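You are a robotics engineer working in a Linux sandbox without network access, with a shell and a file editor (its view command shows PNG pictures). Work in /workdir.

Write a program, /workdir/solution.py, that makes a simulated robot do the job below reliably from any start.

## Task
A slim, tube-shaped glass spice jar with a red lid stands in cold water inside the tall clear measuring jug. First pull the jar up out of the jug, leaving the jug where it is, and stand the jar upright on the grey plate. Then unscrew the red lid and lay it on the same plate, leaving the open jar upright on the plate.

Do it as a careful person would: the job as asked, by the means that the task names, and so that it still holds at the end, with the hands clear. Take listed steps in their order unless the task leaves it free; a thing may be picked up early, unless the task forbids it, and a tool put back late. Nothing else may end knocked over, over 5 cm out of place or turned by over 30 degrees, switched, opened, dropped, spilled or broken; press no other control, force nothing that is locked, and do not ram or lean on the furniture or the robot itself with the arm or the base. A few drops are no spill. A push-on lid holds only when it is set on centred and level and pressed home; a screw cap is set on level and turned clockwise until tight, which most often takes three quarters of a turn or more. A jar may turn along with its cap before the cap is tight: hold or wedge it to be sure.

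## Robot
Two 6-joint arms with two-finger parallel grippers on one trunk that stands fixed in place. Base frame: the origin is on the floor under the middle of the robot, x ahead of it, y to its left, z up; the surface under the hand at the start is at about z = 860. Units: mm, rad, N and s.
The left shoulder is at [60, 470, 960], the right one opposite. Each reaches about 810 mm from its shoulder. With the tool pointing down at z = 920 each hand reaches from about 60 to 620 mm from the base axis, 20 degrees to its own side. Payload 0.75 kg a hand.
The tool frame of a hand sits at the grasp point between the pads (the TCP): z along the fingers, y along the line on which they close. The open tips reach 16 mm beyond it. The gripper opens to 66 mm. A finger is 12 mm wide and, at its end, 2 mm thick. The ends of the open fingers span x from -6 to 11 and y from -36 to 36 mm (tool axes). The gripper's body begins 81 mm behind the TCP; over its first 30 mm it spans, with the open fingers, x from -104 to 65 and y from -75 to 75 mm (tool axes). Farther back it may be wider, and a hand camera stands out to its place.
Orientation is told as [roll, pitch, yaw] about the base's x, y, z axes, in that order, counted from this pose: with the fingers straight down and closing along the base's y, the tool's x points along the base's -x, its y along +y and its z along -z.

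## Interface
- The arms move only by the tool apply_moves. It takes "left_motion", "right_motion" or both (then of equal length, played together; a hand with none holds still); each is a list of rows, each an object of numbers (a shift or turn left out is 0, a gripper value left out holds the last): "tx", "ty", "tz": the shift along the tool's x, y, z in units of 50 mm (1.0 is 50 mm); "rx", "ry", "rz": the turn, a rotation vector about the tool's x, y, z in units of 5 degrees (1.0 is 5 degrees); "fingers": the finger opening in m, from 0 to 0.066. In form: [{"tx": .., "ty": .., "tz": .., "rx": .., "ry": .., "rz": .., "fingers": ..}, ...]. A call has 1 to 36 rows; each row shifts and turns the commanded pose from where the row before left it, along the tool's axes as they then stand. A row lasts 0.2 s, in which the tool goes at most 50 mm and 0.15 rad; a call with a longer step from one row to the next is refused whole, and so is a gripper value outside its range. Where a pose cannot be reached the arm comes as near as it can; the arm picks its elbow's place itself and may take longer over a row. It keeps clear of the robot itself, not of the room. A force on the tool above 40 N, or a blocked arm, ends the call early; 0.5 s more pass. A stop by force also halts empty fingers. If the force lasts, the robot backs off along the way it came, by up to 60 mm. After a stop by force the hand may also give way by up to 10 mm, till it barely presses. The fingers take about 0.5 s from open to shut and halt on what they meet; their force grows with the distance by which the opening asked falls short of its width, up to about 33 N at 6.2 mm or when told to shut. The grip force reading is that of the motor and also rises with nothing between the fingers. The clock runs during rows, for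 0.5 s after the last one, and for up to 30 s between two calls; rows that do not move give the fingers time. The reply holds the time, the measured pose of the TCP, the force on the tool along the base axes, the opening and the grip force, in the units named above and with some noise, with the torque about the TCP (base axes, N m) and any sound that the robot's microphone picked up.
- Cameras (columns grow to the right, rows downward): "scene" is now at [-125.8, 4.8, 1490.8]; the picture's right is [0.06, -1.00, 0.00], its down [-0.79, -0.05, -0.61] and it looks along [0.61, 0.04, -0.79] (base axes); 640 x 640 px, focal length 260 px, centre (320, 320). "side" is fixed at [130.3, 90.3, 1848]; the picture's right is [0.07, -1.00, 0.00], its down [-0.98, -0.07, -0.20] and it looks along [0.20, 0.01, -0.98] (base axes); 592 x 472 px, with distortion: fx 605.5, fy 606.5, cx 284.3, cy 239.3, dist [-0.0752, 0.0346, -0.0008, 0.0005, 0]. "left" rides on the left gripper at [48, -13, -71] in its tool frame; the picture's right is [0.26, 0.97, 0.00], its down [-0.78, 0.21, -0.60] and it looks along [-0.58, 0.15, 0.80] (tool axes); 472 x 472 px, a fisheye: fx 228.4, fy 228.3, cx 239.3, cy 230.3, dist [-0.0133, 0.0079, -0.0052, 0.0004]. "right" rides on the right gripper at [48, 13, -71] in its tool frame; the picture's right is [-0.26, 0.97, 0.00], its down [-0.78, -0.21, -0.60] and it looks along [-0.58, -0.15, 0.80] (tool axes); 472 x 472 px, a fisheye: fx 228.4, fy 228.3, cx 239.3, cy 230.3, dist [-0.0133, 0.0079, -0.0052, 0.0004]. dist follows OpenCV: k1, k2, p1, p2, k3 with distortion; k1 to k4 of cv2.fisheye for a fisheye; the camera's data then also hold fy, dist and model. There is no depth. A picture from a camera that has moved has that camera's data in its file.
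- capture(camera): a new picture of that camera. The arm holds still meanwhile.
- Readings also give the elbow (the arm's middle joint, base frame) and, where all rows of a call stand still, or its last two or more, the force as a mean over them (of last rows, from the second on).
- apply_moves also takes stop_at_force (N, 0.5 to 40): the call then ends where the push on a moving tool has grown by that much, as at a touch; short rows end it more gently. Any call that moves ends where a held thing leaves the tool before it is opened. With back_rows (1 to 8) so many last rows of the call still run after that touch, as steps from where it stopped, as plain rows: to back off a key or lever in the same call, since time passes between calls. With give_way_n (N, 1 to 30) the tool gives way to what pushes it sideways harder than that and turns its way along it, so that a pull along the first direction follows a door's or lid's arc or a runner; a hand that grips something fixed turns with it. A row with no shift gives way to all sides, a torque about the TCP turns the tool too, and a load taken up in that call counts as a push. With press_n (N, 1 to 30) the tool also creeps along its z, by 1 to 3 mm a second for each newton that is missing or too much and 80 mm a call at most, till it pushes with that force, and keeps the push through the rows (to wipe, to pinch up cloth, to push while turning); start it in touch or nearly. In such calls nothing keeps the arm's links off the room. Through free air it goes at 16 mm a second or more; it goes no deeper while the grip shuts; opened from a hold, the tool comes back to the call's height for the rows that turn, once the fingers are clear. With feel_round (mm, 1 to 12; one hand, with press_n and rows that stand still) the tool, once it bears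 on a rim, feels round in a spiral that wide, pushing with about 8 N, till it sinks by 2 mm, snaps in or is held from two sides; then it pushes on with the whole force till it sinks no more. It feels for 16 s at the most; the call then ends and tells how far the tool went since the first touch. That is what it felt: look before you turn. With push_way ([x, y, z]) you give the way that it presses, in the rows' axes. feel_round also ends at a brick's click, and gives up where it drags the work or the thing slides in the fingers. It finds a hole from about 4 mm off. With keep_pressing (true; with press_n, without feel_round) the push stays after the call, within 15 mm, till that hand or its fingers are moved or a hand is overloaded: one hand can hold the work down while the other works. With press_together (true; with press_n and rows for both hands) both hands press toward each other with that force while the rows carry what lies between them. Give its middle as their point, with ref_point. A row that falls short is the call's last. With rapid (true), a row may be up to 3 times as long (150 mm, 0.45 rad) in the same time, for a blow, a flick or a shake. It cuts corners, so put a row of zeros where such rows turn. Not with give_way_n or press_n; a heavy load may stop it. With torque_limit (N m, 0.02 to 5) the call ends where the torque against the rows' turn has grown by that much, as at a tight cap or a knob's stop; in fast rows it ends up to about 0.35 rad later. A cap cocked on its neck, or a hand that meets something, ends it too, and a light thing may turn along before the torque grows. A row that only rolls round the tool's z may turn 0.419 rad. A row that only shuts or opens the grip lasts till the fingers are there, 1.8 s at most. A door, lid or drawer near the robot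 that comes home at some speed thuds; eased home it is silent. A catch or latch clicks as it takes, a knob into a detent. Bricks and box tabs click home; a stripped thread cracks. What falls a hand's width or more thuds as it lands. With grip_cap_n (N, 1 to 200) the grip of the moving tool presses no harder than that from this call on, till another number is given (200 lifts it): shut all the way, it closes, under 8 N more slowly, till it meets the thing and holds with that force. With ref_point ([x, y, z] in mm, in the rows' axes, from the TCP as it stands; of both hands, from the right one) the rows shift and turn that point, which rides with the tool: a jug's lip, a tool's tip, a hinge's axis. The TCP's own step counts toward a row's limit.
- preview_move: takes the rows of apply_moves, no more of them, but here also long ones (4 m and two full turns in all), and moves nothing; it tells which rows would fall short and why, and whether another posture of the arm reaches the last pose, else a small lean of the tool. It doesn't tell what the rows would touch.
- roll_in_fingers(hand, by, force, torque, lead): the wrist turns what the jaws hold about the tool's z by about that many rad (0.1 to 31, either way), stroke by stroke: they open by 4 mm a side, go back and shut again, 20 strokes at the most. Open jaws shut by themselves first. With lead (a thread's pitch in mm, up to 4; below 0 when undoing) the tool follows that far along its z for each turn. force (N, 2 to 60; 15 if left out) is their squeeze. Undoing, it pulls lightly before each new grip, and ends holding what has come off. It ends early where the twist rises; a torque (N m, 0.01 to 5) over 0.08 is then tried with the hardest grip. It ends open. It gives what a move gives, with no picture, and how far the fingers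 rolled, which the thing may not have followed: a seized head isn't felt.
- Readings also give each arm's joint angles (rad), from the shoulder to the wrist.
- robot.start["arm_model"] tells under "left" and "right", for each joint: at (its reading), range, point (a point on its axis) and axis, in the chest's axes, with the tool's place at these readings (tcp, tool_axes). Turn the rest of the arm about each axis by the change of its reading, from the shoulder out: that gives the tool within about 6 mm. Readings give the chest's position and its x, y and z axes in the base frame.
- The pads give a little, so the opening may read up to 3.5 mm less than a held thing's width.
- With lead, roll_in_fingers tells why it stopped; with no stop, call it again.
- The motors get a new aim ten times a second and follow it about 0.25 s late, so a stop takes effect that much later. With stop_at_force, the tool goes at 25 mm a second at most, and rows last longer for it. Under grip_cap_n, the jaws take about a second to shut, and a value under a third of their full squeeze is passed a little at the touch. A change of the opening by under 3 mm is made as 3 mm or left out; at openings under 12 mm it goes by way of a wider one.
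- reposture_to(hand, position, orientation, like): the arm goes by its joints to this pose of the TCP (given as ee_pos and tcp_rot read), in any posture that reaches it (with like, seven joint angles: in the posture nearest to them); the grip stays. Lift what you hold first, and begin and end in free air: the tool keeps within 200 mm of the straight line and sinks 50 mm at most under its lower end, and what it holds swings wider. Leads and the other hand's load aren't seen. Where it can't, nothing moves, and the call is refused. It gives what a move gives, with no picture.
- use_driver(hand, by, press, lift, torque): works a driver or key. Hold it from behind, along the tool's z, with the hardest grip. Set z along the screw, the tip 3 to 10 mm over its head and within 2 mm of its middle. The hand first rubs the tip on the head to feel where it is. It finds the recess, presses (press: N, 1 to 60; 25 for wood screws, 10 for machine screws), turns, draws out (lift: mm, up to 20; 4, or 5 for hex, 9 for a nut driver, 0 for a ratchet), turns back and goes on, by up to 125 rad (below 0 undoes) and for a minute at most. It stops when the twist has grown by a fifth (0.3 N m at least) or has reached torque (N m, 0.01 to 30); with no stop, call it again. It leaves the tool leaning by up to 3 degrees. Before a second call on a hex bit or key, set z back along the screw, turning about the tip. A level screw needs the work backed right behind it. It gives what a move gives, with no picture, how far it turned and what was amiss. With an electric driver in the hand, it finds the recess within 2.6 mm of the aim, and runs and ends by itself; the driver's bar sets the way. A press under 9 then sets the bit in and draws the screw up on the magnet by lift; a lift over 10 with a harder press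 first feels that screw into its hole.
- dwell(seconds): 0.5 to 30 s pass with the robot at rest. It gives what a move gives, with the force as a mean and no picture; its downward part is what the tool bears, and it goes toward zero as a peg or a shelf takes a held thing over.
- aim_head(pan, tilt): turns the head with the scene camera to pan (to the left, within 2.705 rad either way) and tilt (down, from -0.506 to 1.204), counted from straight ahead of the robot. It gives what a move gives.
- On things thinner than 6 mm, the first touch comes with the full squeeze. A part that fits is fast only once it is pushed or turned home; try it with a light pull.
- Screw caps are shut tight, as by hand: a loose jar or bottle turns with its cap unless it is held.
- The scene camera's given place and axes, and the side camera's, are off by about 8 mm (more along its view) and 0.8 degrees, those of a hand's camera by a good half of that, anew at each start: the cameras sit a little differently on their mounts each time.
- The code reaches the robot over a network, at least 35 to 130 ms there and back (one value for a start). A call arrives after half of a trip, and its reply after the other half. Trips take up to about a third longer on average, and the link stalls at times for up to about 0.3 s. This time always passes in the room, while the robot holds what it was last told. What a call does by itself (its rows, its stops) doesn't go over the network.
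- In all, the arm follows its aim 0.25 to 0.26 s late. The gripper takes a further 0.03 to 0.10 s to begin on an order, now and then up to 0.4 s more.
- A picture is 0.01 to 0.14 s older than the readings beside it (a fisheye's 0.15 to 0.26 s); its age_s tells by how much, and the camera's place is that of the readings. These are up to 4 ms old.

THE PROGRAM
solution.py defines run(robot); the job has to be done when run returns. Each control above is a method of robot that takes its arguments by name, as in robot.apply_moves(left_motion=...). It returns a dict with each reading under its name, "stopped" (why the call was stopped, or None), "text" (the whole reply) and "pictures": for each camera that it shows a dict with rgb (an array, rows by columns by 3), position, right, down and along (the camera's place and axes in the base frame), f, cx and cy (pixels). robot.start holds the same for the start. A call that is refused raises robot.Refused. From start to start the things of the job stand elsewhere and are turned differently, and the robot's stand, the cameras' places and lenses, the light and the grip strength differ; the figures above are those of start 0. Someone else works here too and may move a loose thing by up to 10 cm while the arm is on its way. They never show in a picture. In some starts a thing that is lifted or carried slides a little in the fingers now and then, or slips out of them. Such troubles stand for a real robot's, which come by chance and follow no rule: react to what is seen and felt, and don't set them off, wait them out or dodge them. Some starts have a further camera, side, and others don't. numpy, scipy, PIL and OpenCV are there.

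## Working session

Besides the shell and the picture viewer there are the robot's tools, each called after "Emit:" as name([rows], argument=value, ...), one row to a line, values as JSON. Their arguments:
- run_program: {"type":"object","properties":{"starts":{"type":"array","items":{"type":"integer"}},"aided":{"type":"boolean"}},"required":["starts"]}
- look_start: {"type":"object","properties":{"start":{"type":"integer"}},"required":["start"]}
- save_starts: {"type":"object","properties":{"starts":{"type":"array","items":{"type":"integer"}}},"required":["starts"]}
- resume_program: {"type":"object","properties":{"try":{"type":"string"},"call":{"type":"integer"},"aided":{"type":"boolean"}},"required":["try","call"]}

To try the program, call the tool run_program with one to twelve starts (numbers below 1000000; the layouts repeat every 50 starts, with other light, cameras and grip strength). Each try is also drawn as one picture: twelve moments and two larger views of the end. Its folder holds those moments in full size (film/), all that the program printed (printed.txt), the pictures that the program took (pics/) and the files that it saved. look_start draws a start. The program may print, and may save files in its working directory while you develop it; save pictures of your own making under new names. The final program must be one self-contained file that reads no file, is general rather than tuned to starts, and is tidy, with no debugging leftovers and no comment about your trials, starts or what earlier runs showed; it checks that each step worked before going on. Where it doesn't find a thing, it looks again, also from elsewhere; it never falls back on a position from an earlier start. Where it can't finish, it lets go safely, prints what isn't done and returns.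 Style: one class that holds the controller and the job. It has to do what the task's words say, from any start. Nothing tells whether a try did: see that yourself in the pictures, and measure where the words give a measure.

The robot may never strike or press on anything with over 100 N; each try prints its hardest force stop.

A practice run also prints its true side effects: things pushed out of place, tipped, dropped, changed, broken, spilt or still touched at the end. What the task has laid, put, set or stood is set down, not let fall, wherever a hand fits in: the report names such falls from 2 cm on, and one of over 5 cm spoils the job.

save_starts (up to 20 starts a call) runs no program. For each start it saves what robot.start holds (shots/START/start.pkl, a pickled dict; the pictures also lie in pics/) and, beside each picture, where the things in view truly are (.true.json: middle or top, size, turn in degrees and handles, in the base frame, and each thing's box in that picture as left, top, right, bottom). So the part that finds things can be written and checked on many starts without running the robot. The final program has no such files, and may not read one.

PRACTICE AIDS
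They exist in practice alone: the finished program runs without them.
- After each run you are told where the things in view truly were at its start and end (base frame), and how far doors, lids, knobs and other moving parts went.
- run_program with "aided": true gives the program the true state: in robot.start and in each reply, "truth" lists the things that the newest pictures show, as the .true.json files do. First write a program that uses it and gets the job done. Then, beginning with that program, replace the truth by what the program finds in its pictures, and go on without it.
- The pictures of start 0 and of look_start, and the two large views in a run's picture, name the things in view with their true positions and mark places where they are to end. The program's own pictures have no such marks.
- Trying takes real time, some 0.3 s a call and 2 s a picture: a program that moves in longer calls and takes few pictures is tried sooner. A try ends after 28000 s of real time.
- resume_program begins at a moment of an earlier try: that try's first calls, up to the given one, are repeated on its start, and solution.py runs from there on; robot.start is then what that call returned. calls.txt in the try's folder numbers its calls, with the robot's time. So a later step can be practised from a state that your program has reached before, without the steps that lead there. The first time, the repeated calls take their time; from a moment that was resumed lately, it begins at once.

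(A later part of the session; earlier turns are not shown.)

```bash
cd /workdir && sed -n 1,345p src/core.py
```

```text
"""Pull the spice jar out of the jug, stand it on the plate, unscrew its lid and lay the lid beside it.

The hand nearest to the plate is the worker. A tight lid turns the jar along, so the worker loosens it while the
other hand, the holder, has the jar before the chest. The lid comes off once the jar is back on the plate.

Lengths are in mm, angles in rad. A pose is (position, axes). A jar is (middle of the lid's top, axis).
"""
from types import SimpleNamespace

import cv2
import numpy as np
from scipy.ndimage import map_coordinates
from scipy.optimize import least_squares
from scipy.spatial.transform import Rotation

HANDS = ("left", "right")
UP = np.array([0.0, 0.0, 1.0])
TOOL_DOWN = np.diag([-1.0, 1.0, -1.0])
COMPASS = np.exp(2j * np.pi * np.arange(60) / 60).view(float).reshape(-1, 2)

# The things. Round shapes are rings of (depth under the lid's top, radius).
JAR_HEIGHT, LID_HEIGHT, THREAD_PITCH = 103.0, 18.0, 4.0
LID = ((0.0, 17.8), (1.5, 19.3), (18.0, 19.3))
SPICE = ((96.0, 20.5), (99.7, 20.2))
JUG_FLOOR_Z, JUG_RIM_Z, WATER_DEPTH, WATER_RADIUS = 864.0, 1005.0, 57.0, 52.0
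PLATE_RADIUS, PLATE_FLOOR_Z, PLATE_RIM_Z = 99.7, 866.5, 880.0
WORK_AREA, WORK_RADIUS, LYING_Z = np.array([430.0, 0.0, 0.0]), 480.0, 888.0
WHITE = np.float32([1.015, 1.0, 0.98])

# The way of working. The loosening turn is shorter than the thread.
CARRY_Z, BODY_DEPTH, JUG_LEAN, LID_LEAN = JUG_RIM_Z + 28, 30.0, 0.1, 0.3
LOOSENING, STROKE, STROKE_PUSH_N, TIPPING_PUSH_N = 3.5, 1.4, 8, 3
JAR_OFF_CENTRE, LID_FROM_JAR = 15.0, 62.0
BEFORE_CHEST = np.array([200.0, 0.0, 957.0])

# The robot. The parts of a hand are in the tool's axes, with the fingers shut.
LINK, ARM_REACH, WRIST_TO_TCP, PAD_X = 303.0, 570.0, 200.0, 3.6
FINGER_EDGES = (((-1.2, 0.2, 16.0), (-21.4, 5.7, -40.0)), ((14.8, 15.4, -15.0), (8.4, 2.4, 16.0)),
                ((7.0, 0.2, 16.0), (0.2, 0.2, 16.0)))
FINGER_CORNERS = np.array([(21, 27, -31), (-20, 5.3, -35), (-1.2, 2.4, 16), (8.4, 2.4, 16)])
BLADE = [(-1.2, 0, 16), (8.4, 0, 16), (8.4, 2.4, 16), (14.8, 15.4, -15), (20, 5, -30), (20, 22, -30), (-24, 6, -46)]
KNUCKLE = [(x, y, z) for x, z in ((21, -31), (29, -40), (29, -50), (22, -66), (-24, -66), (-24, -46))
           for y in (5.5, 27)]
CAMERA_PLACE, CAMERA_CORNER = np.array([48.2, -12.8, -71.2]), np.array([65.0, 0.0, -85.0])
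CAMERA_AXES = np.array([[0.2562, 0.9666, 0.0], [-0.7758, 0.2056, -0.5966], [-0.5767, 0.1529, 0.8026]])


def norm(v):
    return np.linalg.norm(v, axis=-1)


def unit(v):
    return v / norm(v)[..., None]


def at_height(point, z):
    return np.array([point[0], point[1], z])


def turn(rotvec):
    return Rotation.from_rotvec(rotvec).as_matrix()


def turn_between(a, b):
    return Rotation.from_matrix(b @ a.T).as_rotvec()


def nearest_rotation(m):
    u, _, vt = np.linalg.svd(m)
    return u @ vt


def leaning(heading, lean, axis=UP):
    """Tool axes that point down along an axis, with the tips swung toward the heading by lean."""
    y = unit(np.cross(axis, heading))
    z = np.cross(y, axis) * np.sin(lean) - axis * np.cos(lean)
    return np.column_stack([np.cross(y, z), y, z])


def pads_at(point, axes):
    return point - PAD_X * axes[:, 0], axes


def ring(centre, radius, axis=UP, count=90):
    a = unit(np.cross(axis, [0.3, 0.9, 0.1]))
    t = np.linspace(0, 2 * np.pi, count, endpoint=False)[:, None]
    return centre + radius * (np.cos(t) * a + np.sin(t) * np.cross(axis, a))


def sample(image, uv):
    return map_coordinates(image, [uv[..., 1], uv[..., 0]], order=1, mode="nearest")


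def to_pixels(view, local):
    k = view.dist
    if view.fisheye:
        r = np.hypot(local[..., 0], local[..., 1]) + 1e-9
        t = np.arctan2(r, local[..., 2])
        bent = t * np.polyval([k[3], k[2], k[1], k[0], 1.0], np.minimum(t, 1.6) ** 2)
        return local[..., :2] * (bent / r)[..., None] * view.f + view.centre
    x, y = np.moveaxis(local[..., :2] / np.maximum(local[..., 2:], 1e-6), -1, 0)
    r2 = x * x + y * y
    gain = np.polyval([k[4], k[1], k[0], 1.0], np.minimum(r2, 1.5))
    bent = [x * gain + 2 * k[2] * x * y + k[3] * (r2 + 2 * x * x),
            y * gain + 2 * k[3] * x * y + k[2] * (r2 + 2 * y * y)]
    return np.stack(bent, -1) * view.f + view.centre


def project(view, points):
    return to_pixels(view, (points - view.position) @ view.axes)


def rays(view, uv):
    wanted = (np.asarray(uv, float) - view.centre) / view.f
    flat = wanted.copy()
    for _ in range(10):
        if view.fisheye:
            t = norm(flat)[..., None] + 1e-9
            local = np.concatenate([flat * np.sin(t) / t, np.cos(t)], -1)
        else:
            local = np.concatenate([flat, np.ones_like(flat[..., :1])], -1)
        flat += wanted - (to_pixels(view, local) - view.centre) / view.f
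    return unit(local) @ view.axes.T


def on_level(view, uv, z):
    way = rays(view, uv)
    return view.position + way * (z - view.position[2]) / np.minimum(way[..., 2:], -1e-3)


def outline(view, top, axis, shape):
    """The outermost pixel of a round shape in each direction of the compass."""
    uv = project(view, np.vstack([ring(top - axis * depth, radius, axis) for depth, radius in shape]))
    return uv[(uv @ COMPASS.T).argmax(0)]


def white_balanced(rgb):
    """The picture without its colour cast, as judged from its bright and nearly grey pixels."""
    pixels = rgb.reshape(-1, 3)[::7]
    least, most = pixels.min(1), pixels.max(1)
    pixels = pixels[(least > 90) & (most < 250) & (least > 0.7 * most)]
    if len(pixels) < 500:
        return rgb
    pixels = pixels[pixels[:, 1] >= np.median(pixels[:, 1])]
    return rgb * WHITE / np.median(pixels / pixels[:, 1:2], 0)


def red_edge(view, rim, gap):
    """How well rims lie on the edge of something red, across a gap that points outward."""
    return np.clip(sample(view.red, rim - gap) - sample(view.red, rim + gap), -0.1, 0.25).mean(-1)


def robust_fit(misses, start, doubt):
    """Parameters that make most of the misses small, each held toward zero as far as its doubt is small."""
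    def costs(change):
        miss = misses(change)
        return np.r_[np.sign(miss) * np.sqrt(np.log1p(miss ** 2)), change / doubt]
    return least_squares(costs, start, x_scale=np.minimum(doubt, 10.0)).x


class JarJob:
    def __init__(self, robot):
        self.robot = robot
        self.state = dict(robot.start)
        self.fixed_cameras = sorted(camera for camera in robot.start["pictures"] if camera not in HANDS)
        self.head = np.array(robot.start["pictures"]["scene"]["position"], float)
        self.plate = self.jug = self.plumb = self.jar_offset = self.seat = self.worker = self.holder = None
        self.stood = self.loosened = self.lid_off = self.plate_lost = False
        self.failures = self.catches = 0
        self.arm = {}
        for hand, side in zip(HANDS, (1, -1)):
            flip = np.array([1, side, 1])
            self.arm[hand] = SimpleNamespace(
                side=side, other=HANDS[side > 0], load=None, load_height=None, calibrated=False,
                shoulder=np.add(robot.start["chest position"], robot.start["arm_model"][hand]["point"][1]),
                camera_place=CAMERA_PLACE * flip,
                camera_axes=nearest_rotation((CAMERA_AXES * flip * [[side], [1], [1]]).T))
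            self.forget_aim(hand)

    # ---- Moving

    def call(self, control, **args):
        reply = getattr(self.robot, control)(**args)
        self.state.update(reply)
        return reply

    def pose(self, hand):
        axes = Rotation.from_euler("xyz", self.state[hand + "_tcp_rot"]).as_matrix() @ TOOL_DOWN
        return np.array(self.state[hand + "_ee_pos"], float), axes

    def opening(self, hand):
        return self.state[hand + "_opening"]

    def forget_aim(self, hand):
        arm = self.arm[hand]
        arm.aim, arm.lead, arm.twist = self.pose(hand), np.zeros(3), np.eye(3)

    def aim_for(self, hand, position, axes):
        """The command that brings the soft arm to a pose."""
        arm = self.arm[hand]
        return position + arm.lead, arm.twist @ axes

    def rows(self, hand, aims, step):
        """The rows that take the command through a list of poses, in steps of a given length at most."""
        position, axes = self.arm[hand].aim
        rows = []
        for goal, goal_axes in aims:
            spin = turn_between(axes, goal_axes)
            count = int(max(norm(goal - position) / step, norm(spin) / 0.12)) + 1
            for _ in range(count):
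                values = np.r_[axes.T @ (goal - position) / 50, np.degrees(axes.T @ spin) / 5] / count
                rows.append(dict(zip(("tx", "ty", "tz", "rx", "ry", "rz"), values.tolist())))
                axes = turn(spin / count) @ axes
            position = goal
        self.arm[hand].aim = position, axes
        return rows

    def play(self, hand, rows, **options):
        for first in range(0, len(rows), 36):
            reply = self.call("apply_moves", **{hand + "_motion": rows[first:first + 36]}, **options)
            too_far = "tx" in rows[0] and any("out of reach" in key for key in reply)
            if reply["stopped"] or too_far:
                self.forget_aim(hand)
                raise RuntimeError(reply["stopped"] or f"the {hand} hand falls short")

    def move(self, hand, path, step=25.0):
        self.play(hand, self.rows(hand, [self.aim_for(hand, *pose) for pose in path], step))

    def wound_back(self, hand, position, axes):
        """A command from which every joint reaches the given one with its friction taken up the same way."""
        shoulder, wrist = self.arm[hand].shoulder, position - WRIST_TO_TCP * axes[:, 2]
        span, hinge = wrist - shoulder, np.cross(UP, self.outward(hand, wrist))
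        elbow = shoulder + span / 2 + np.sqrt(max(LINK ** 2 - span @ span / 4, 0)) * unit(np.cross(span, hinge))
        fold = 0.022 if axes[2, 2] > -0.5 else -0.022
        lift = 0.028 + 0.035 * norm(span[:2]) / 1000
        joints = (wrist, -0.01 * hinge), (elbow, fold * hinge), (shoulder, -lift * hinge), (shoulder, 0.01 * UP)
        for point, spin in joints:
            position, axes = point + turn(spin) @ (position - point), turn(spin) @ axes
        return position, axes

    def settle(self, hand, position, axes, within=2.0, step=25.0, via=()):
        """Go to a pose, and correct the command until the hand really is there."""
        arm = self.arm[hand]
        for _ in range(4):
            aim = self.aim_for(hand, position, axes)
            rows = self.rows(hand, [self.aim_for(hand, *pose) for pose in via] + [self.wound_back(hand, *aim)], step)
            self.play(hand, rows + [{}, {}] + self.rows(hand, [aim], 10.0) + [{}])
            now, now_axes = self.pose(hand)
            arm.lead, arm.twist, via = aim[0] - now, aim[1] @ now_axes.T, ()
            if norm(arm.lead) > 45:
                self.forget_aim(hand)
                raise RuntimeError(f"the {hand} arm is held up")
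            if norm(now - position) < within and norm(turn_between(now_axes, axes)) < 0.025:
                return

    def ease_to(self, hand, position, axes):
        """Go a short way to a pose where there is no room to overshoot, and make up for what falls short."""
        self.move(hand, [(position, axes)], 8.0)
        for _ in range(2):
            short = np.clip(position - self.pose(hand)[0], -4, [4, 4, 0])
            if norm(short) > 2.0:
                self.arm[hand].lead += short
                self.move(hand, [(position, axes)], 4.0)

    def swing(self, hand, position, axes):
        """Go by the joints: the only way between pointing down and pointing sideways, past the straight wrist."""
        like = np.array(self.state[hand + "_joint angles"]) * [1, 1, 0, 1, 0, 0, 0]
        orientation = Rotation.from_matrix(axes @ TOOL_DOWN).as_euler("xyz")
        stopped = self.call("reposture_to", hand=hand, position=position.tolist(),
                            orientation=orientation.tolist(), like=like.tolist())["stopped"]
        self.forget_aim(hand)
        if stopped:
            raise RuntimeError(stopped)
        self.arm[hand].aim = position, axes

    def fingers(self, hand, width, force=200):
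        self.play(hand, [{"fingers": width / 1000}, {}], grip_cap_n=force)

    def outward(self, hand, point):
        return unit((point - self.arm[hand].shoulder) * [1, 1, 0])

    def heading_along(self, hand, point, way):
        """The heading of a hand at a point that is as near to a given way as the wrist can roll."""
        outward = self.outward(hand, point)
        return turn(UP * np.clip(np.arctan2(np.cross(outward, way)[2], outward @ way), -2.85, 2.85)) @ outward

    def distance(self, hand, point):
        return norm((point - self.arm[hand].shoulder)[:2])

    def drawn_in(self, hand, point, distance):
        """The point, drawn toward the shoulder until it lies within a distance of it."""
        return point - self.outward(hand, point) * max(self.distance(hand, point) - distance, 0)

    def nearest_hand(self, point):
        return min(HANDS, key=lambda hand: self.distance(hand, point))

    def sideways(self, hand):
        return self.state[hand + "_joint angles"][5] < 0.3

    def reaching(self, hand, point, axes, tool_point=(PAD_X, 0, 0)):
        """The pose with a point of the tool at a place, tilted toward the shoulder as far as the arm's reach needs."""
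        hinge = np.cross(self.outward(hand, point), UP)
        for tilt in np.arange(0, 1.0, 0.01):
            tilted = turn(hinge * tilt) @ axes
            position = point - tilted @ tool_point
            if norm(position - WRIST_TO_TCP * tilted[:, 2] - self.arm[hand].shoulder) < ARM_REACH:
                return position, tilted
        raise RuntimeError(f"the {hand} hand does not reach far enough")

    def from_above(self, hand, point, lean=0.0, axis=UP):
        return self.reaching(hand, point, leaning(self.outward(hand, point), lean, axis))

    def rest_pose(self, hand):
        return self.from_above(hand, self.arm[hand].shoulder + [200, -110 * self.arm[hand].side, 160])

    def turning_pose(self, hand, toward):
        return self.from_above(hand, self.arm[hand].shoulder + self.outward(hand, toward) * 270 + UP * 150)

    def rise(self, hand):
        """Draw a hand that points down straight up, off what is between its fingers and out of the jug."""
        position, axes = self.pose(hand)
        places = position + np.outer((0.15, 0.4, 0.7, 1), UP * max(65, JUG_RIM_Z + 60 - position[2]))
        path = [self.reaching(hand, place, axes, np.zeros(3)) for place in places]
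        self.move(hand, path + [self.from_above(hand, self.drawn_in(hand, places[-1], 600))], 15.0)

    def back_off(self, hand):
        """Draw a hand that points sideways back, off what is between its fingers."""
        position, axes = self.pose(hand)
        back = np.clip(self.distance(hand, position) - 320, 0, 100) * unit(at_height(axes[:, 2], 0))
        position[2] = max(position[2] + 5, PLATE_RIM_Z + 65)
        self.move(hand, [(position, axes), (position - back + UP * 20, axes)], 15.0)

    def withdraw(self, hand):
        """Take an empty hand to its place of rest."""
        if self.sideways(hand):
            if self.pose(hand)[0][2] < 1050:
                self.back_off(hand)
                position, axes = self.pose(hand)
                self.move(hand, [(at_height(position, 1035), leaning(axes[:, 2], 1.35))], 15.0)
            self.swing(hand, *self.turning_pose(hand, self.pose(hand)[0]))
        elif self.pose(hand)[0][2] < 1090:
            self.rise(hand)
        self.move(hand, [self.rest_pose(hand)], 35.0)

    # ---- Seeing
```

```bash
cd /workdir && sed -n 345,590p src/core.py
```

```text
    # ---- Seeing

    def look(self, camera):
        return self.make_view(camera, self.robot.capture(camera=camera)["pictures"][camera])

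    def make_view(self, camera, picture):
        """A picture with its camera's model, and maps of how red each pixel is and of what the hand hides."""
        rgb = white_balanced(np.asarray(picture["rgb"], np.float32))
        r, g, b = np.moveaxis(cv2.GaussianBlur(rgb, (0, 0), 0.8), -1, 0)
        orange, crimson = np.maximum(g - b, 0), np.maximum(b - g, 0)
        view = SimpleNamespace(
            camera=camera, rgb=rgb, grey=(r + g + b) / 3, red=np.maximum(r - g - orange - 8 * crimson, 0) / (r + 40),
            hidden=np.pad(np.zeros_like(r[2:, 2:]), 1, constant_values=1),
            fisheye=picture.get("model") == "fisheye", dist=picture.get("dist", np.zeros(5)),
            f=np.array([picture["f"], picture.get("fy", picture["f"])]),
            centre=np.array([picture["cx"], picture["cy"]]), position=np.array(picture["position"], float),
            axes=nearest_rotation(np.array([picture["right"], picture["down"], picture["along"]], float).T))
        if camera in HANDS:
            arm, (position, axes) = self.arm[camera], self.pose(camera)
            if not arm.calibrated and not arm.load:
                self.calibrate(view)
            view.position, view.axes = position + axes @ arm.camera_place, axes @ arm.camera_axes
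            view.hidden = np.maximum(view.hidden, self.own_hand(view))
        return view

    def own_hand(self, view):
        """The pixels of a hand camera that show its own hand, or nothing."""
        arm, gap = self.arm[view.camera], [0, self.opening(view.camera) / 2, 0]
        mask = np.ones(view.grey.shape, np.uint8)
        cv2.circle(mask, tuple(view.centre.astype(int).tolist()), 243, 0, -1)
        parts = [np.add(part, gap) * [1, side, 1] for part in (BLADE, KNUCKLE) for side in (-1, 1)]
        parts.append(np.array([(x, y, z) for x in (-24, 20) for y in (-75, 75) for z in (-64, -66)]))
        parts.append(np.array([(x, y, z) for x in (-104, 0) for y in (-75, 75) for z in (-66, -110)]))
        for corners in parts:
            lines = np.linspace(corners[:, None], corners[None], 12).reshape(12, -1, 3)
            uv = np.round(to_pixels(view, (lines - arm.camera_place) @ arm.camera_axes)).astype(np.int32)
            part = np.zeros_like(mask)
            cv2.polylines(part, list(np.ascontiguousarray(uv.transpose(1, 0, 2))), False, 1)
            cv2.drawContours(mask, cv2.findContours(part, cv2.RETR_EXTERNAL, cv2.CHAIN_APPROX_SIMPLE)[0], -1, 1, -1)
        return cv2.dilate(mask, np.ones((7, 7), np.uint8))

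    def calibrate(self, view):
        """Find how a camera sits on its hand from the edges of the fingers."""
        def pixels(shift, spin=np.zeros(3)):
            return to_pixels(view, (points - arm.camera_place - shift[..., None, :]) @ turn(spin) @ arm.camera_axes)

        def misses(change):
            return ((edges - pixels(change[:3], change[3:])) * out).sum(1)

        arm, gap = self.arm[view.camera], [0, self.opening(view.camera) / 2, 0]
        lines = np.array([np.linspace(a, b, 14)[1:-1] + gap for a, b in FINGER_EDGES])
        points = np.vstack([*lines, *lines[:, ::-1] * [1, -1, 1]])
        along = unit(np.gradient(pixels(np.zeros(3)).reshape(6, -1, 2), axis=1)).reshape(-1, 2)
        out = along[:, ::-1] * [-1, 1]
        light, span = np.log(view.grey + 30), np.arange(-14.0, 14.1)
        shifts = np.stack(np.meshgrid(span, span, span), -1).reshape(-1, 3)
        uv = pixels(shifts)
        scores = np.clip(sample(light, uv + 2.5 * out) - sample(light, uv - 2.5 * out), -0.3, 0.5).sum(1)
        change = np.r_[shifts[scores.argmax()], 0, 0, 0]
        for _ in range(3):
            probes = pixels(change[:3], change[3:])[:, None] + out[:, None] * np.arange(-4, 4.1, 0.25)[:, None]
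            rise = sample(view.grey, probes + 0.7 * out[:, None]) - sample(view.grey, probes - 0.7 * out[:, None])
            edges, seen = probes[np.arange(len(probes)), rise.argmax(1)], rise.max(1) > 10
            change = robust_fit(lambda c: misses(c) * seen / 0.5, change, np.repeat([20, 0.01], 3))
        if np.reshape(seen & (np.abs(misses(change)) < 1.0), (6, -1)).mean(1).min() > 0.4:
            arm.camera_place, arm.camera_axes = arm.camera_place + change[:3], turn(change[3:]) @ arm.camera_axes
            arm.calibrated = True

    def red_blobs(self, view, place, within):
        """Places at the height of a given one where a red patch has the size of the lid, the nearest first."""
        found = []
        for level in (0.25, 0.12):
            for patch in cv2.findContours((view.red > level).astype(np.uint8), cv2.RETR_LIST, cv2.CHAIN_APPROX_NONE)[0]:
                hull = cv2.moments(cv2.convexHull(patch))
                if hull["m00"] > 25:
                    centre = np.array([hull["m10"], hull["m01"]]) / hull["m00"]
                    top = on_level(view, centre, place[2] - LID_HEIGHT / 2) + UP * LID_HEIGHT / 2
                    area = cv2.contourArea(outline(view, top, UP, LID).astype(np.float32))
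                    if 0.4 * area < hull["m00"] < 1.7 * area and all(norm(top - other) > 8 for other in found):
                        found.append(top)
        reachable = [top for top in found if self.distance(self.nearest_hand(top), top) < 720]
        return sorted((top for top in reachable if norm(top - place) < within), key=lambda top: norm(top - place))

    def nudged(self, view, point, rim, facing, spread):
        """The point, shifted across the view so that the facing part of its rim lies on the edge of something red."""
        distance = norm(point - view.position)
        scale = view.f[0] / distance
        span = np.linspace(-spread, spread, 2 * int(spread) + 1) * scale
        shifts = np.stack(np.meshgrid(span, span), -1).reshape(-1, 1, 2)
        best = red_edge(view, rim[facing] + shifts, max(2.0 * scale, 1.5) * COMPASS[facing]).argmax()
        middle = project(view, point)
        before, after = rays(view, [middle, middle + shifts[best, 0]])
        return point + distance * (after - before)

    def nudged_lid(self, view, top, axis):
        return self.nudged(view, top, outline(view, top, axis, LID), slice(None), 12.0)

    def fit_red(self, view, top, axis, shape, height_doubt, sway=0.001):
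        """Fit a round shape to red edges: its top, its axis and the share of its free outline that agrees."""
        def placed(change):
            return top + change[:3], turn([*change[3:], 0]) @ axis

        def misses(change):
            return ((edges - outline(view, *placed(change), shape)) * COMPASS).sum(1)

        change, scale = np.zeros(5), view.f[0] / norm(top - view.position)
        doubt = np.array([12, 12, height_doubt, sway, sway])
        for reach in (5.0, 3.0, 1.5):
            offsets = np.linspace(-1, 1, 61)[:, None] * max(reach * scale, 2.5)
            probes = outline(view, *placed(change), shape)[:, None] + COMPASS[:, None] * offsets
            fall = sample(view.red, probes - COMPASS[:, None]) - sample(view.red, probes + COMPASS[:, None])
            edges = probes[np.arange(len(probes)), fall.argmax(1)]
            free = sample(view.hidden, edges) == 0
            seen = free & (fall.max(1) > 0.04)
            change = robust_fit(lambda c: misses(c) * seen / max(0.5, 0.15 * reach * scale), change, doubt)
        return *placed(change), np.sum(seen & (np.abs(misses(change)) < 1.3)) / max(free.sum(), 25)

    def see_lid(self, view, guesses, sway=0.001):
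        """The top and the axis of a lid close to the hand, from the guess at them that fits best, or None."""
        fits = [self.fit_red(view, self.nudged_lid(view, top, axis), axis, LID, 8, sway) for top, axis in guesses]
        top, axis, share = max(fits, key=lambda fit: fit[2])
        return (top, axis) if share > 0.55 else None

    def spot_lid(self, view, place, within):
        """The top and the axis of the upright lid at about the height of a place, within a distance of it, or None."""
        best, best_score = None, 1.15
        for blob in self.red_blobs(view, place, within):
            if self.lid_off and norm(blob - self.jar_foot() - UP * LID_HEIGHT) < 28:
                continue  # the red spice in the open jar
            guess = self.nudged_lid(view, blob, UP)
            top, axis, share = self.fit_red(view, guess, UP, LID, 8, sway=0.4)
            rim = outline(view, top, axis, LID)
            inside, outside = (np.median(sample(view.red, rim + (rim - rim.mean(0)) * gap)) for gap in (-0.25, 0.3))
            score = share + 2 * inside - 8 * outside
            if score > best_score and top[2] > place[2] - 32 - 60 * (1 - axis[2]):
                best, best_score = guess, score
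        if best is not None:
            return self.fit_red(view, best, UP, LID, 8 if norm(best - view.position) < 165 else 0.5)[:2]

    def see_jar(self, view, top, axis, spread, least_share=0.4):
        """The whole jar near where it is expected, seen from its side by its lid and its spice, or None."""
        for reach in (spread, 6.0):
            foot = top - axis * JAR_HEIGHT
            upper = COMPASS @ (project(view, top) - project(view, foot)) > 0
            rim = outline(view, top, axis, LID + SPICE)
            top, foot = self.nudged(view, top, rim, upper, reach), self.nudged(view, foot, rim, ~upper, reach + 5)
            scale, axis = np.clip(JAR_HEIGHT / norm(top - foot), 0.85, 1.15), unit(top - foot)
            top = view.position + (top - view.position) * scale
        top, axis, share = self.fit_red(view, top, axis, LID + SPICE, 8, sway=0.05)
        return (top, axis) if share > least_share else None

    def spot_fallen(self, view, place, within):
        """The jar lying near a place, or None: two red ends, of which the spice is the more orange."""
        def orange(middle):
            uv = project(view, np.array([ring(middle, radius) for radius in (5, 10, 15, 20)]))
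            r, g, b = (sample(view.rgb[..., k], uv) for k in range(3))
            return np.average((g - b) / np.maximum(r - g, 20), weights=sample(view.red, uv) ** 2 + 1e-9)

        ways = np.pad(COMPASS, ((0, 0), (0, 1)))
        for blob in self.red_blobs(view, at_height(place, LYING_Z + LID_HEIGHT / 2), within):
            end = blob - UP * LID_HEIGHT / 2
            red = sample(view.red, project(view, end + ways[:, None] * np.arange(75, 101, 5)[:, None]))
            axis = -ways[red.sum(1).argmax()]
            seen = self.see_jar(view, end + axis * LID_HEIGHT / 2, axis, 12.0, least_share=0.8)
            if seen:
                top, axis = seen
                foot = top - axis * JAR_HEIGHT
                if abs(top[2] - LYING_Z) < 45 and norm(((top + foot) / 2 - self.jug)[:2]) > 68:
                    return seen if orange(foot + axis * 8) > orange(top - axis * 8) else (foot, -axis)

    def spot_jar(self, view, place, within):
        """The jar near a place, or None. Once it has been handled, it may be lying."""
        return self.jug is not None and self.spot_fallen(view, place, within) or self.spot_lid(view, place, within)

    def see_water(self, view, top):
        """The middle of the water's surface round the jar, by the free part of its dark edge, or None."""
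        span = np.arange(-45, 46, 1.5)
        centres = top + np.stack(np.meshgrid(span, span, -WATER_DEPTH), -1).reshape(-1, 3)
        rings = np.array([ring(0, WATER_RADIUS + offset, count=48) for offset in (-1.5, 2)])
        uv = project(view, centres[:, None, None] + rings)
        light, free = sample(np.log(view.grey + 30), uv), sample(view.hidden + (view.red > 0.2), uv).max(1) == 0
        rise = (light[:, 1] - light[:, 0]) * free
        best = np.clip(rise, -0.03, 0.1).sum(1).argmax()
        return centres[best] if np.sum(rise[best] > 0.025) > 0.55 * max(free[best].sum(), 32) else None

    def sees_mouth(self, view, top):
        """Whether the open jar's mouth, a ring of glints, shows near where it is expected."""
        span = np.arange(-16, 17, 2.0)
        shifts = np.stack(np.meshgrid(span, span, 0), -1).reshape(-1, 1, 1, 3)
        rings = np.array([ring(top, radius, count=36) for radius in range(12, 21)])
        light = sample(np.log(view.grey + 30), project(view, rings + shifts))
        return np.mean(np.ptp(light, axis=1) > 0.1, axis=1).max() > 0.7

    def round_places(self, view, near, spread):
        """The places at the height of the plate's rim that look most like a circle of its size."""
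        span = np.arange(-spread - 130, spread + 130, 3.0)
        grid = np.dstack([*np.meshgrid(near[0] + span, near[1] + span), np.full((len(span),) * 2, PLATE_RIM_Z)])
        uv = project(view, grid)
        light = cv2.GaussianBlur(sample(np.log(view.grey + 30), uv), (0, 0), 0.8)
        slope = cv2.Sobel(light, cv2.CV_64F, 1, 0) + 1j * cv2.Sobel(light, cv2.CV_64F, 0, 1)
        edges = slope ** 2 / (np.abs(slope) ** 2 + 0.15 ** 2) * (sample(view.hidden, uv) == 0)
        steps = np.arange(-120, 121, 3.0)
        spoke = steps + 1j * steps[:, None]
        band = np.exp(-0.5 * ((np.abs(spoke) - PLATE_RADIUS) / 3) ** 2)
        kernel = band * np.exp(2j * np.angle(spoke)) / band.sum()
        score = sum(cv2.filter2D(part(edges), -1, part(kernel)) for part in (np.real, np.imag))
        peaks = (score == cv2.dilate(score, np.ones((9, 9)))) & (norm((grid - near)[..., :2]) < spread)
        return grid[peaks][np.argsort(-score[peaks])[:4]]

    def fit_plate(self, view, centre):
        """Fit the plate's rim: its middle, and the share of it that has an edge and plain grey inside."""
        def rim(change, radius=PLATE_RADIUS):
            return project(view, ring(centre + change[:3], radius, turn([*change[3:], 0]) @ UP))

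        def misses(change):
            return ((edges - rim(change)) * out).sum(1)

        doubt = np.array([300, 300, 5, 0.04, 0.04] if view.camera in HANDS else [300, 300, 2, 0.003, 0.003])
        light, change = np.log(view.grey + 30), np.zeros(5)
        for reach in (12.0, 6.0, 3.0):
            points = rim(change)
            out = unit(np.roll(points, 1, 0) - np.roll(points, -1, 0))[:, ::-1] * [1, -1]
            reaches = np.maximum(np.abs(((rim(change, PLATE_RADIUS + reach) - points) * out).sum(1)), 2)
            probes = points[:, None] + out[:, None] * np.outer(reaches, np.linspace(-1, 1, 41))[..., None]
            contrast = np.abs(sample(light, probes + out[:, None]) - sample(light, probes - out[:, None]))
            edges = probes[np.arange(len(probes)), contrast.argmax(1)]
            free = sample(view.hidden, edges) == 0
            seen = free & (contrast.max(1) > 0.04)
            change = robust_fit(lambda c: misses(c) * seen / 0.7, change, doubt)
        good = seen & (np.abs(misses(change)) < 1.0)
        inside = np.array([rim(change, radius) for radius in (55, 70, 90)])
        colour = np.stack([sample(view.rgb[..., k], inside) for k in range(3)])
        tone, around = sample(light, inside), sample(light, rim(change, PLATE_RADIUS + 18))
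        if good.any():
            usual = np.median(tone[:, good])
            plain = (np.ptp(colour, axis=0) < 0.3 * colour.max(0) + 5) & (np.abs(tone - usual) < 0.17)
            good &= (plain.sum(0) >= 2) & (0.05 < np.percentile(around[good], 85) - usual < 1.0)
        return centre + change[:3], good.sum() / max(free.sum(), 65)

    def see_plate(self, view, near, spread=140, least_share=0.3):
        """The middle of the plate's floor, or None."""
        fits = [self.fit_plate(view, centre) for centre in self.round_places(view, near, spread)]
        centre, share = max(fits, key=lambda fit: fit[1], default=(None, 0))
        return centre - UP * (PLATE_RIM_Z - PLATE_FLOOR_Z) if share > least_share else None
```

```bash
cd /workdir && sed -n 280,372p src/job.py; echo ------; cat src/devbase.py; echo ------; cat src/exp22.py; echo ------; cat src/exp23.py; echo -----; cat src/exp24.py; echo ----; cat tools/lean.sh; cat tools/brief.sh; cat src/full.py
```

```text
    def pick_up_fallen(self, hand, top, axis):
        """Lift the lying jar by its middle, with the tips toward its foot and the hand away from the jug."""
        def pose_at(top, axis, back):
            point = top - axis * 48
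            to_jug = at_height(self.jug - point, 0)
            shaft = unit(UP - unit(to_jug) * np.clip((210 - norm(to_jug)) / 150, 0, 0.25))
            lean = np.clip(shaft @ axis - 0.22, -0.3, 0)
            return self.reaching(hand, point + UP * (back + 3), leaning(heading, lean, shaft))

        heading = self.heading_along(hand, top - axis * 48, axis)
        self.move(hand, [pose_at(top, axis, 170)])
        self.grip_body(hand, top, axis, pose_at)
        self.lift(hand)

    def turn_upright(self, hand):
        """Swing a hand that has picked up the lying jar from pointing down to pointing sideways."""
        heading = self.outward(hand, BEFORE_CHEST)
        self.move(hand, [self.turning_pose(hand, BEFORE_CHEST)])
        self.swing(hand, BEFORE_CHEST - heading * 70 + UP * 60, leaning(heading, 1.35))
        self.check_jar(hand)

    def share(self, giver, height, pitch):
        """Hold the jar before the chest, and let the other hand grip its body from the side."""
        def pose_at(top, axis, back):
            point = top - axis * (JAR_HEIGHT - height)
            axes = leaning(self.outward(hand, point), np.pi / 2 - pitch, axis)
            return point - axes @ [PAD_X, 0, back], axes

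        hand = self.arm[giver].other
        foot = BEFORE_CHEST + [0, 60 * self.arm[giver].side, 0]
        heading = -self.outward(hand, foot)
        self.move(giver, [self.carrying(giver, foot + UP * 80 - heading * 110, heading)])
        self.move(hand, [self.turning_pose(hand, foot)], 35.0)
        self.swing(hand, *pose_at(foot + UP * JAR_HEIGHT, UP, 115))
        self.settle(giver, *self.carrying(giver, foot, heading), within=5)
        self.check_lid(giver)
        self.grip_body(hand, *self.held(giver), pose_at)

    def set_down(self, hand, spot, width=66):
        """Lower the load in small steps until it is held up from below, and let go."""
        position, axes = self.carrying(hand, spot)
        heights = [np.inf, np.inf]
        for asked in np.arange(33, -37, -3.0):
            self.move(hand, [(position + UP * asked, axes)], 3.5)
            heights.append(self.pose(hand)[0][2] - position[2])
            if heights[-1] - asked > (4 if heights[-3] - heights[-1] < 1.2 else 13):
                self.move(hand, [(position + UP * (heights[-1] - 1), axes)], 3.5)
                return self.let_go(hand, width)
        raise RuntimeError("nothing is felt under the load")

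    def follow_plate(self, view):
        plate = self.see_plate(view, self.plate)
        if plate is None:
            self.plate_lost = True
            raise RuntimeError("the plate is not where it was")
        self.plate = plate

    def find_plate_anew(self, hand):
        """If the plate was lost from sight, draw the load back out of the cameras' way and search for it."""
        if self.plate_lost:
            self.carry(hand, self.drawn_in(hand, at_height(self.foot(hand), CARRY_Z), 330))
            self.find_plate()

    def lookout(self, hand):
        """The place for the load's foot from which the hand's camera sees the plate past the load."""
        for back in range(130, -20, -10):
            foot = self.plate - self.outward(hand, self.plate) * back + UP * (183 - self.arm[hand].load_height)
            position, axes = self.carrying(hand, foot)
            way = axes.T @ (self.plate - position) - CAMERA_PLACE
            if way[0] > -0.22 * way[2]:
                break
        return foot

    def place_from_above(self, hand, choose_spot, width=66):
        """Set the load down on the plate, at the spot that choose_spot gives once the plate has been seen."""
        if not self.lid_off or norm((self.foot(hand) - choose_spot())[:2]) > 45:
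            self.carry(hand, self.lookout(hand))
        spot = None
        for _ in range(4):
            self.follow_plate(self.look(hand))
            aimed_at, spot = spot, choose_spot()
            self.settle(hand, *self.carrying(hand, spot + UP * 38), within=2.5, step=15.0)
            if aimed_at is not None and norm(spot - aimed_at) < 20:
                return self.set_down(hand, spot, width)
        raise RuntimeError("the plate does not keep still")

    def place_from_side(self, hand):
        """Stand the jar on the middle of the plate, steered by the head's camera, which sees both."""
        sight, height = self.head - self.plate, JAR_HEIGHT + 45 + 10 * self.failures
        self.settle(hand, *self.carrying(hand, self.plate + sight / sight[2] * height - UP * JAR_HEIGHT), within=8)
        self.check_jar(hand)
        view, top = self.look("scene"), self.held(hand)[0]
------


np.set_printoptions(suppress=True,precision=1,linewidth=220)
import pickle,traceback
LOG=open('log.txt','w')
def log(*a): print(*a,file=LOG,flush=True)
def deg(v): return np.degrees(v[:2])
class Dev(JarJob):
    known=('stopped','text','time','pictures','truth','stops so far')
    def __init__(self,robot,resume=None):
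        self.rec=[]; self.T={}; self.tag=''; self.n=0; self.marks={}; self.npic=0
        if resume:
            self.__dict__.update(pickle.loads(pickle.load(open('/workdir/runs/'+resume[0]+'/marks.pkl','rb'))[resume[1]])); self.robot=robot
        else: super().__init__(robot)
        self.take(robot.start)
    def mark(self,name):
        self.state={k:x for k,x in self.state.items() if k not in('pictures','text','truth')}
        self.marks[name]=pickle.dumps({k:v for k,v in vars(self).items() if k not in('robot','marks','rec')}); pickle.dump(self.marks,open('marks.pkl','wb')); log('== MARK',name,'call',self.n,'t',self.state['time']); self.tag=name
    def take(self,r):
        for t in r.get('truth') or []:
            old=self.T.get(t['name'])
            if old and t['name'] in('measuring jug','side plate') and np.linalg.norm(np.subtract(old['centre'],t['centre']))>1.5: log('   MOVED',t['name'],old['centre'],t['centre'],t['yaw'])
            self.T[t['name']]=t
    def call(self,control,**a):
        r=super().call(control,**a); self.take(r); self.n+=1
        if r.get('stopped'): log('   STOP',self.n,r['stopped'])
        for k,x in r.items():
            if k not in self.known and not k.startswith(('left_','right_','chest','head','stopped')) and 'joints allow' not in k and x is not None: log('   KEY',k,x)
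        if control=='roll_in_fingers':
            for h in HANDS: self.show('roll',h)
        return r
    def play(self,hand,rows,**k):
        super().play(hand,rows,**k)
        if getattr(self,'goal',None) is not None: self.errs.append(self.pose(hand)[0]-self.goal)
    def settle(self,hand,position,*a,**k):
        self.goal=position; self.errs=[]
        try: super().settle(hand,position,*a,**k)
        finally: self.goal=None
        log('   settle',hand[0],position,*self.errs,'lead',self.arm[hand].lead)
    def look(self,camera):
        r=self.robot.capture(camera=camera); self.take(r); v=self.make_view(camera,r['pictures'][camera]); self.n+=1
        self.rec.append(dict(camera=camera,state={k:x for k,x in self.state.items() if k not in('pictures','text','truth')},tag=self.tag,T=dict(self.T),arm=pickle.dumps({h:vars(a) for h,a in self.arm.items()})))
        pickle.dump(self.rec,open('log.pkl','wb')); log(f'  look #{len(self.rec)-1}',camera,self.tr())
        return v
    def tr(self):
        return ('rel %.0f '%((self.T['lid']['yaw']-self.T['saffron jar']['yaw'])%360) if 'lid' in self.T and 'saffron jar' in self.T else '')+' | '.join(f"{n[-3:]} {np.array(self.T[n]['centre'],int)} t{self.T[n]['tilt']} y{self.T[n]['yaw']:.0f}" for n in('lid','saffron jar') if n in self.T)
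    def show(self,tag,h):
        p,R=self.pose(h)
        log('  ',tag,h,self.state['time'],p,'z',R[:,2]*57.3,'F',self.state[h+'_contact_force'],'T',self.state[h+'_ft_torque'],'op',self.opening(h),self.state[h+'_gripper_force'],self.tr())
    def fit_red(self,view,top,axis,*a,**k):
        r=super().fit_red(view,top,axis,*a,**k); log('     red',view.camera,top,deg(axis),'->',r[0],deg(r[1]),f'{r[2]:.2f}'); return r
    def fit_plate(self,view,c):
        r=super().fit_plate(view,c); self.pf.append(r); return r
    def set_down(self,hand,spot,*a):
        self.sd=[]; z=self.carrying(hand,spot)[0][2]
        try: super().set_down(hand,spot,*a)
        finally:
            log('   down',hand,' '.join(f'{c-z:.0f}/{p-z:.1f}/{f:.0f}' for c,p,f in self.sd[-8:-1] )); self.sd=None
    def move(self,hand,path,*a):
        super().move(hand,path,*a)
        if getattr(self,'sd',None) is not None: self.sd.append((path[-1][0][2],self.pose(hand)[0][2],self.state[hand+'_contact_force'][2]))
    def see_plate(self,view,*a,**k):
        self.pf=[]; r=super().see_plate(view,*a,**k); 
        log('     plate',view.camera,r,[round(float(f[1]),2) for f in self.pf],'true',self.T.get('side plate',{}).get('centre')); return r
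    def way_into_jug(self,hand,top,offset):
        r=super().way_into_jug(hand,top,offset); p,R=self.reaching(hand,top,r)
        log('   WAY offset',offset[:2],'tool x',deg(r[:,0]),'z',deg(R[:,2])); return r
    def draw_upright(self,hand,top,axis,h):
        log('   DRAW',top,deg(axis),self.tr()); super().draw_upright(hand,top,axis,h); self.look('scene'); log('   DRAWN',self.tr(),self.T['measuring jug']['centre'],self.T['measuring jug']['yaw'])
    def see_water(self,view,top,*a):
        r=super().see_water(view,top,*a); log('     water',None if r is None else r-top); return r
    def ease_to(self,hand,position,*a,**k):
        self.goal=position; self.errs=[]
        try: super().ease_to(hand,position,*a,**k)
        finally: self.goal=None
        log('   ease',hand[0],position,*self.errs,'lead',self.arm[hand].lead)
    def turn_lid(self,*a):
        r=super().turn_lid(*a); self.show('stroke',self.worker); return r
    catches=0
    def return_jar(self):
        r=super().return_jar(); self.mark('returned'); return r
    def under_lid(self,hand,*a):
        r=super().under_lid(hand,*a); self.show('under',hand)
        if a: log('     UNDER std %.3f ncc %.2f'%(r.std(),np.corrcoef(self.ul,r)[0,1:].max()))
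        else: self.ul=r; log('     UNDER std %.3f'%r.std())
        return r
    def rise(self,hand):
        self.show('rise',hand); super().rise(hand)
    def grip(self,hand,*a,**k):
        try: super().grip(hand,*a,**k)
        finally: self.show('grip',hand)
    def let_go(self,hand,*a):
        self.show('before',hand); super().let_go(hand,*a); self.show('let go',hand)
    def calibrate(self,v):
        super().calibrate(v); log('cal',v.camera,self.arm[v.camera].calibrated,self.arm[v.camera].camera_place)
    def attempt(self,step,tries):
        def f():
            if step.__name__!='clear_hands': self.mark(step.__name__+('_again' if step.__name__ in self.marks else ''))
            try: step()
            except Exception as e:
                log('UNFINISHED',step.__name__,repr(e),' < '.join(fr.name for fr in traceback.extract_tb(e.__traceback__)[::-1])); raise
        f.__name__=step.__name__
        return super().attempt(step if step.__name__=='clear_hands' else f,tries)
def stages(robot,names,resume=None):
    j=Dev(robot,resume); go=not resume
    for n in names:
        go=go or n==resume[1]
        try:
            if go: j.mark(n); getattr(j,n)()
        except Exception as e: log('UNFINISHED',repr(e),traceback.format_exc()[-600:]); print('UNFINISHED',n,repr(e)); return j
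    j.mark('end'); return j
def resumed(robot,runno,mark):
    import glob
    p=[t for t in robot.start['truth'] if t['name']=='side plate'][0]['centre']; best=None
    for d in glob.glob(f'/workdir/runs/{runno}_start*'):
        m=pickle.load(open(d+'/marks.pkl','rb'))
        if mark in m:
            s=pickle.loads(m[mark]); e=abs(s['state']['time']-robot.start['time'])+norm(np.subtract(s['T']['side plate']['centre'],p))
            if best is None or e<best[0]: best=e,d.split('/')[-1]
    j=Dev(robot,(best[1],mark)); j.dirname=best[1]; j.state.update(robot.start); log('resumed',best); return j
------
def run(robot):
    j=Dev(robot,('078_start45','loosen_lid')); j.state.update(robot.start)
    j.stood=False; j.worker=j.holder=None; j.T={}; j.take(robot.start)
    for h in HANDS: j.arm[h].load=None; j.forget_aim(h)
    j.attempt(j.stand_jar,4); j.look('scene'); log('END',j.tr(),j.T['measuring jug']['centre'])
------
def make_state(j,ang,hard):
    j.find_plate(); hand,top,_=j.find_jar(); top,_=j.look_into_jug(hand,top)
    h=turn(UP*ang)@j.outward(hand,top); tool=leaning(j.outward(hand,top),JUG_LEAN,j.plumb)
    pp=lambda p:j.reaching(hand,p,tool,(PAD_X,0,16))
    log('angle',np.degrees(ang),hard)
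    if hard:
        top,_=j.close_in(hand,top,[j.plumb],lambda p:pp(p-j.plumb*13),((23,3,53),(17,2,48),(7,2,43))); j.ease_to(hand,*pp(top-j.plumb*11)); j.fingers(hand,0)
        g=top-h*hard; j.move(hand,[pp(top+UP*2),pp(g+UP*2),pp(g-UP*10)],5.); j.fingers(hand,44); j.move(hand,[pp(g+UP*25)],5.); top=g
    else:
        top,_=j.close_in(hand,top,[j.plumb],lambda p:pp(p-j.plumb*13),((35,3,53),))
    j.fingers(hand,0); j.settle(hand,*pp(top-h*29+UP*18)); j.move(hand,[pp(top-h*29-UP*9)],5.)
    j.move(hand,[pp(top+h*(12+hard*.8)-UP*9)],4.)
    j.move(hand,[pp(top+UP*20)],5.); j.rise(hand); j.fingers(hand,66); j.withdraw(hand); j.look('scene')
def run(robot):
    j=Dev(robot)
    for hand in HANDS: j.make_view(hand,robot.start["pictures"][hand])
    j.clear_hands()
    rng=np.random.default_rng(int(abs(robot.start['right_ee_pos'][0]*100)))
    j.mark('make')
    try: make_state(j,rng.uniform(-np.pi,np.pi),[0,0,8][rng.integers(3)])
    except RuntimeError as e: log('MAKE FAIL',e); j.clear_hands()
    J=lambda:(j.T['measuring jug']['centre'],j.T['measuring jug']['yaw'])
    log('MADE',j.tr(),*J())
    ok=j.attempt(j.fetch_jar,4); j.look('scene'); log('END',ok,j.tr(),*J())
    j.mark('end')
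-----
def make_state(j,ang,hard,tip):
    j.find_plate(); hand,top,_=j.find_jar(); top,_=j.look_into_jug(hand,top)
    h=turn(UP*ang)@j.outward(hand,top); tool=leaning(j.outward(hand,top),JUG_LEAN,j.plumb)
    pp=lambda p:j.reaching(hand,p,tool,(PAD_X,0,16))
    log('MAKE angle',round(np.degrees(ang)),hard,tip)
    top,_=j.close_in(hand,top,[j.plumb],lambda p:pp(p-j.plumb*13),((23,3,53),(17,2,48),(10,2,43))); j.ease_to(hand,*pp(top-j.plumb*7)); j.fingers(hand,0)
    g=top-h*hard; j.move(hand,[pp(top+UP*6)],5.); j.ease_to(hand,*pp(g+UP*6)); j.move(hand,[pp(g-UP*4)],5.); j.fingers(hand,44); j.move(hand,[pp(g+UP*25)],5.)
    if tip:
        j.fingers(hand,0); j.settle(hand,*pp(g+UP*15)); j.move(hand,[pp(g+UP*3)],5.)
        rows=j.rows(hand,[j.aim_for(hand,*pp(g+h*40+UP*3))],4.)
        j.play(hand,[{}]*5+rows,press_n=3,push_way=(-j.pose(hand)[1][2]).tolist()); j.forget_aim(hand)
    j.rise(hand); j.fingers(hand,66); j.withdraw(hand); j.look('scene')
def run(robot):
    j=Dev(robot)
    for hand in HANDS: j.make_view(hand,robot.start["pictures"][hand])
    j.clear_hands()
    rng=np.random.default_rng(int(abs(robot.start['right_ee_pos'][0]*100)))
    j.mark('make')
    try: make_state(j,rng.uniform(-np.pi,np.pi),*[(10,1),(16,1),(22,1),(22,1),(23,0)][rng.integers(5)])
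    except RuntimeError as e: log('MAKE FAIL',e); j.clear_hands()
    J=lambda:(j.T['measuring jug']['centre'],j.T['measuring jug']['yaw'])
    log('MADE',j.tr(),*J())
    ok=j.attempt(j.fetch_jar,5); j.look('scene'); log('END',ok,j.tr(),*J())
    j.mark('end')
----
for d in runs/$1_start*; do echo "== $d"; grep -h "MADE\|MAKE\|WAY\|DRAW\|UNFIN\|STOP\|^END" $d/log.txt | sed 's/rel 0 //; s/ y-\?[0-9]* | jar.* y-\?[0-9]*//; s/  */ /g' | cut -c1-${2:-130}; done
for d in runs/$1_start*; do echo "== $d $(tail -1 $d/log.txt | cut -c1-60) | $(tail -1 $d/printed.txt | cut -c1-100)"; grep -h "UNFIN\|STOP\|KEY\|MOVED" $d/log.txt | cut -c1-${2:-200}; done
def run(robot):
    j=Dev(robot); j.run(); j.mark('end')
```

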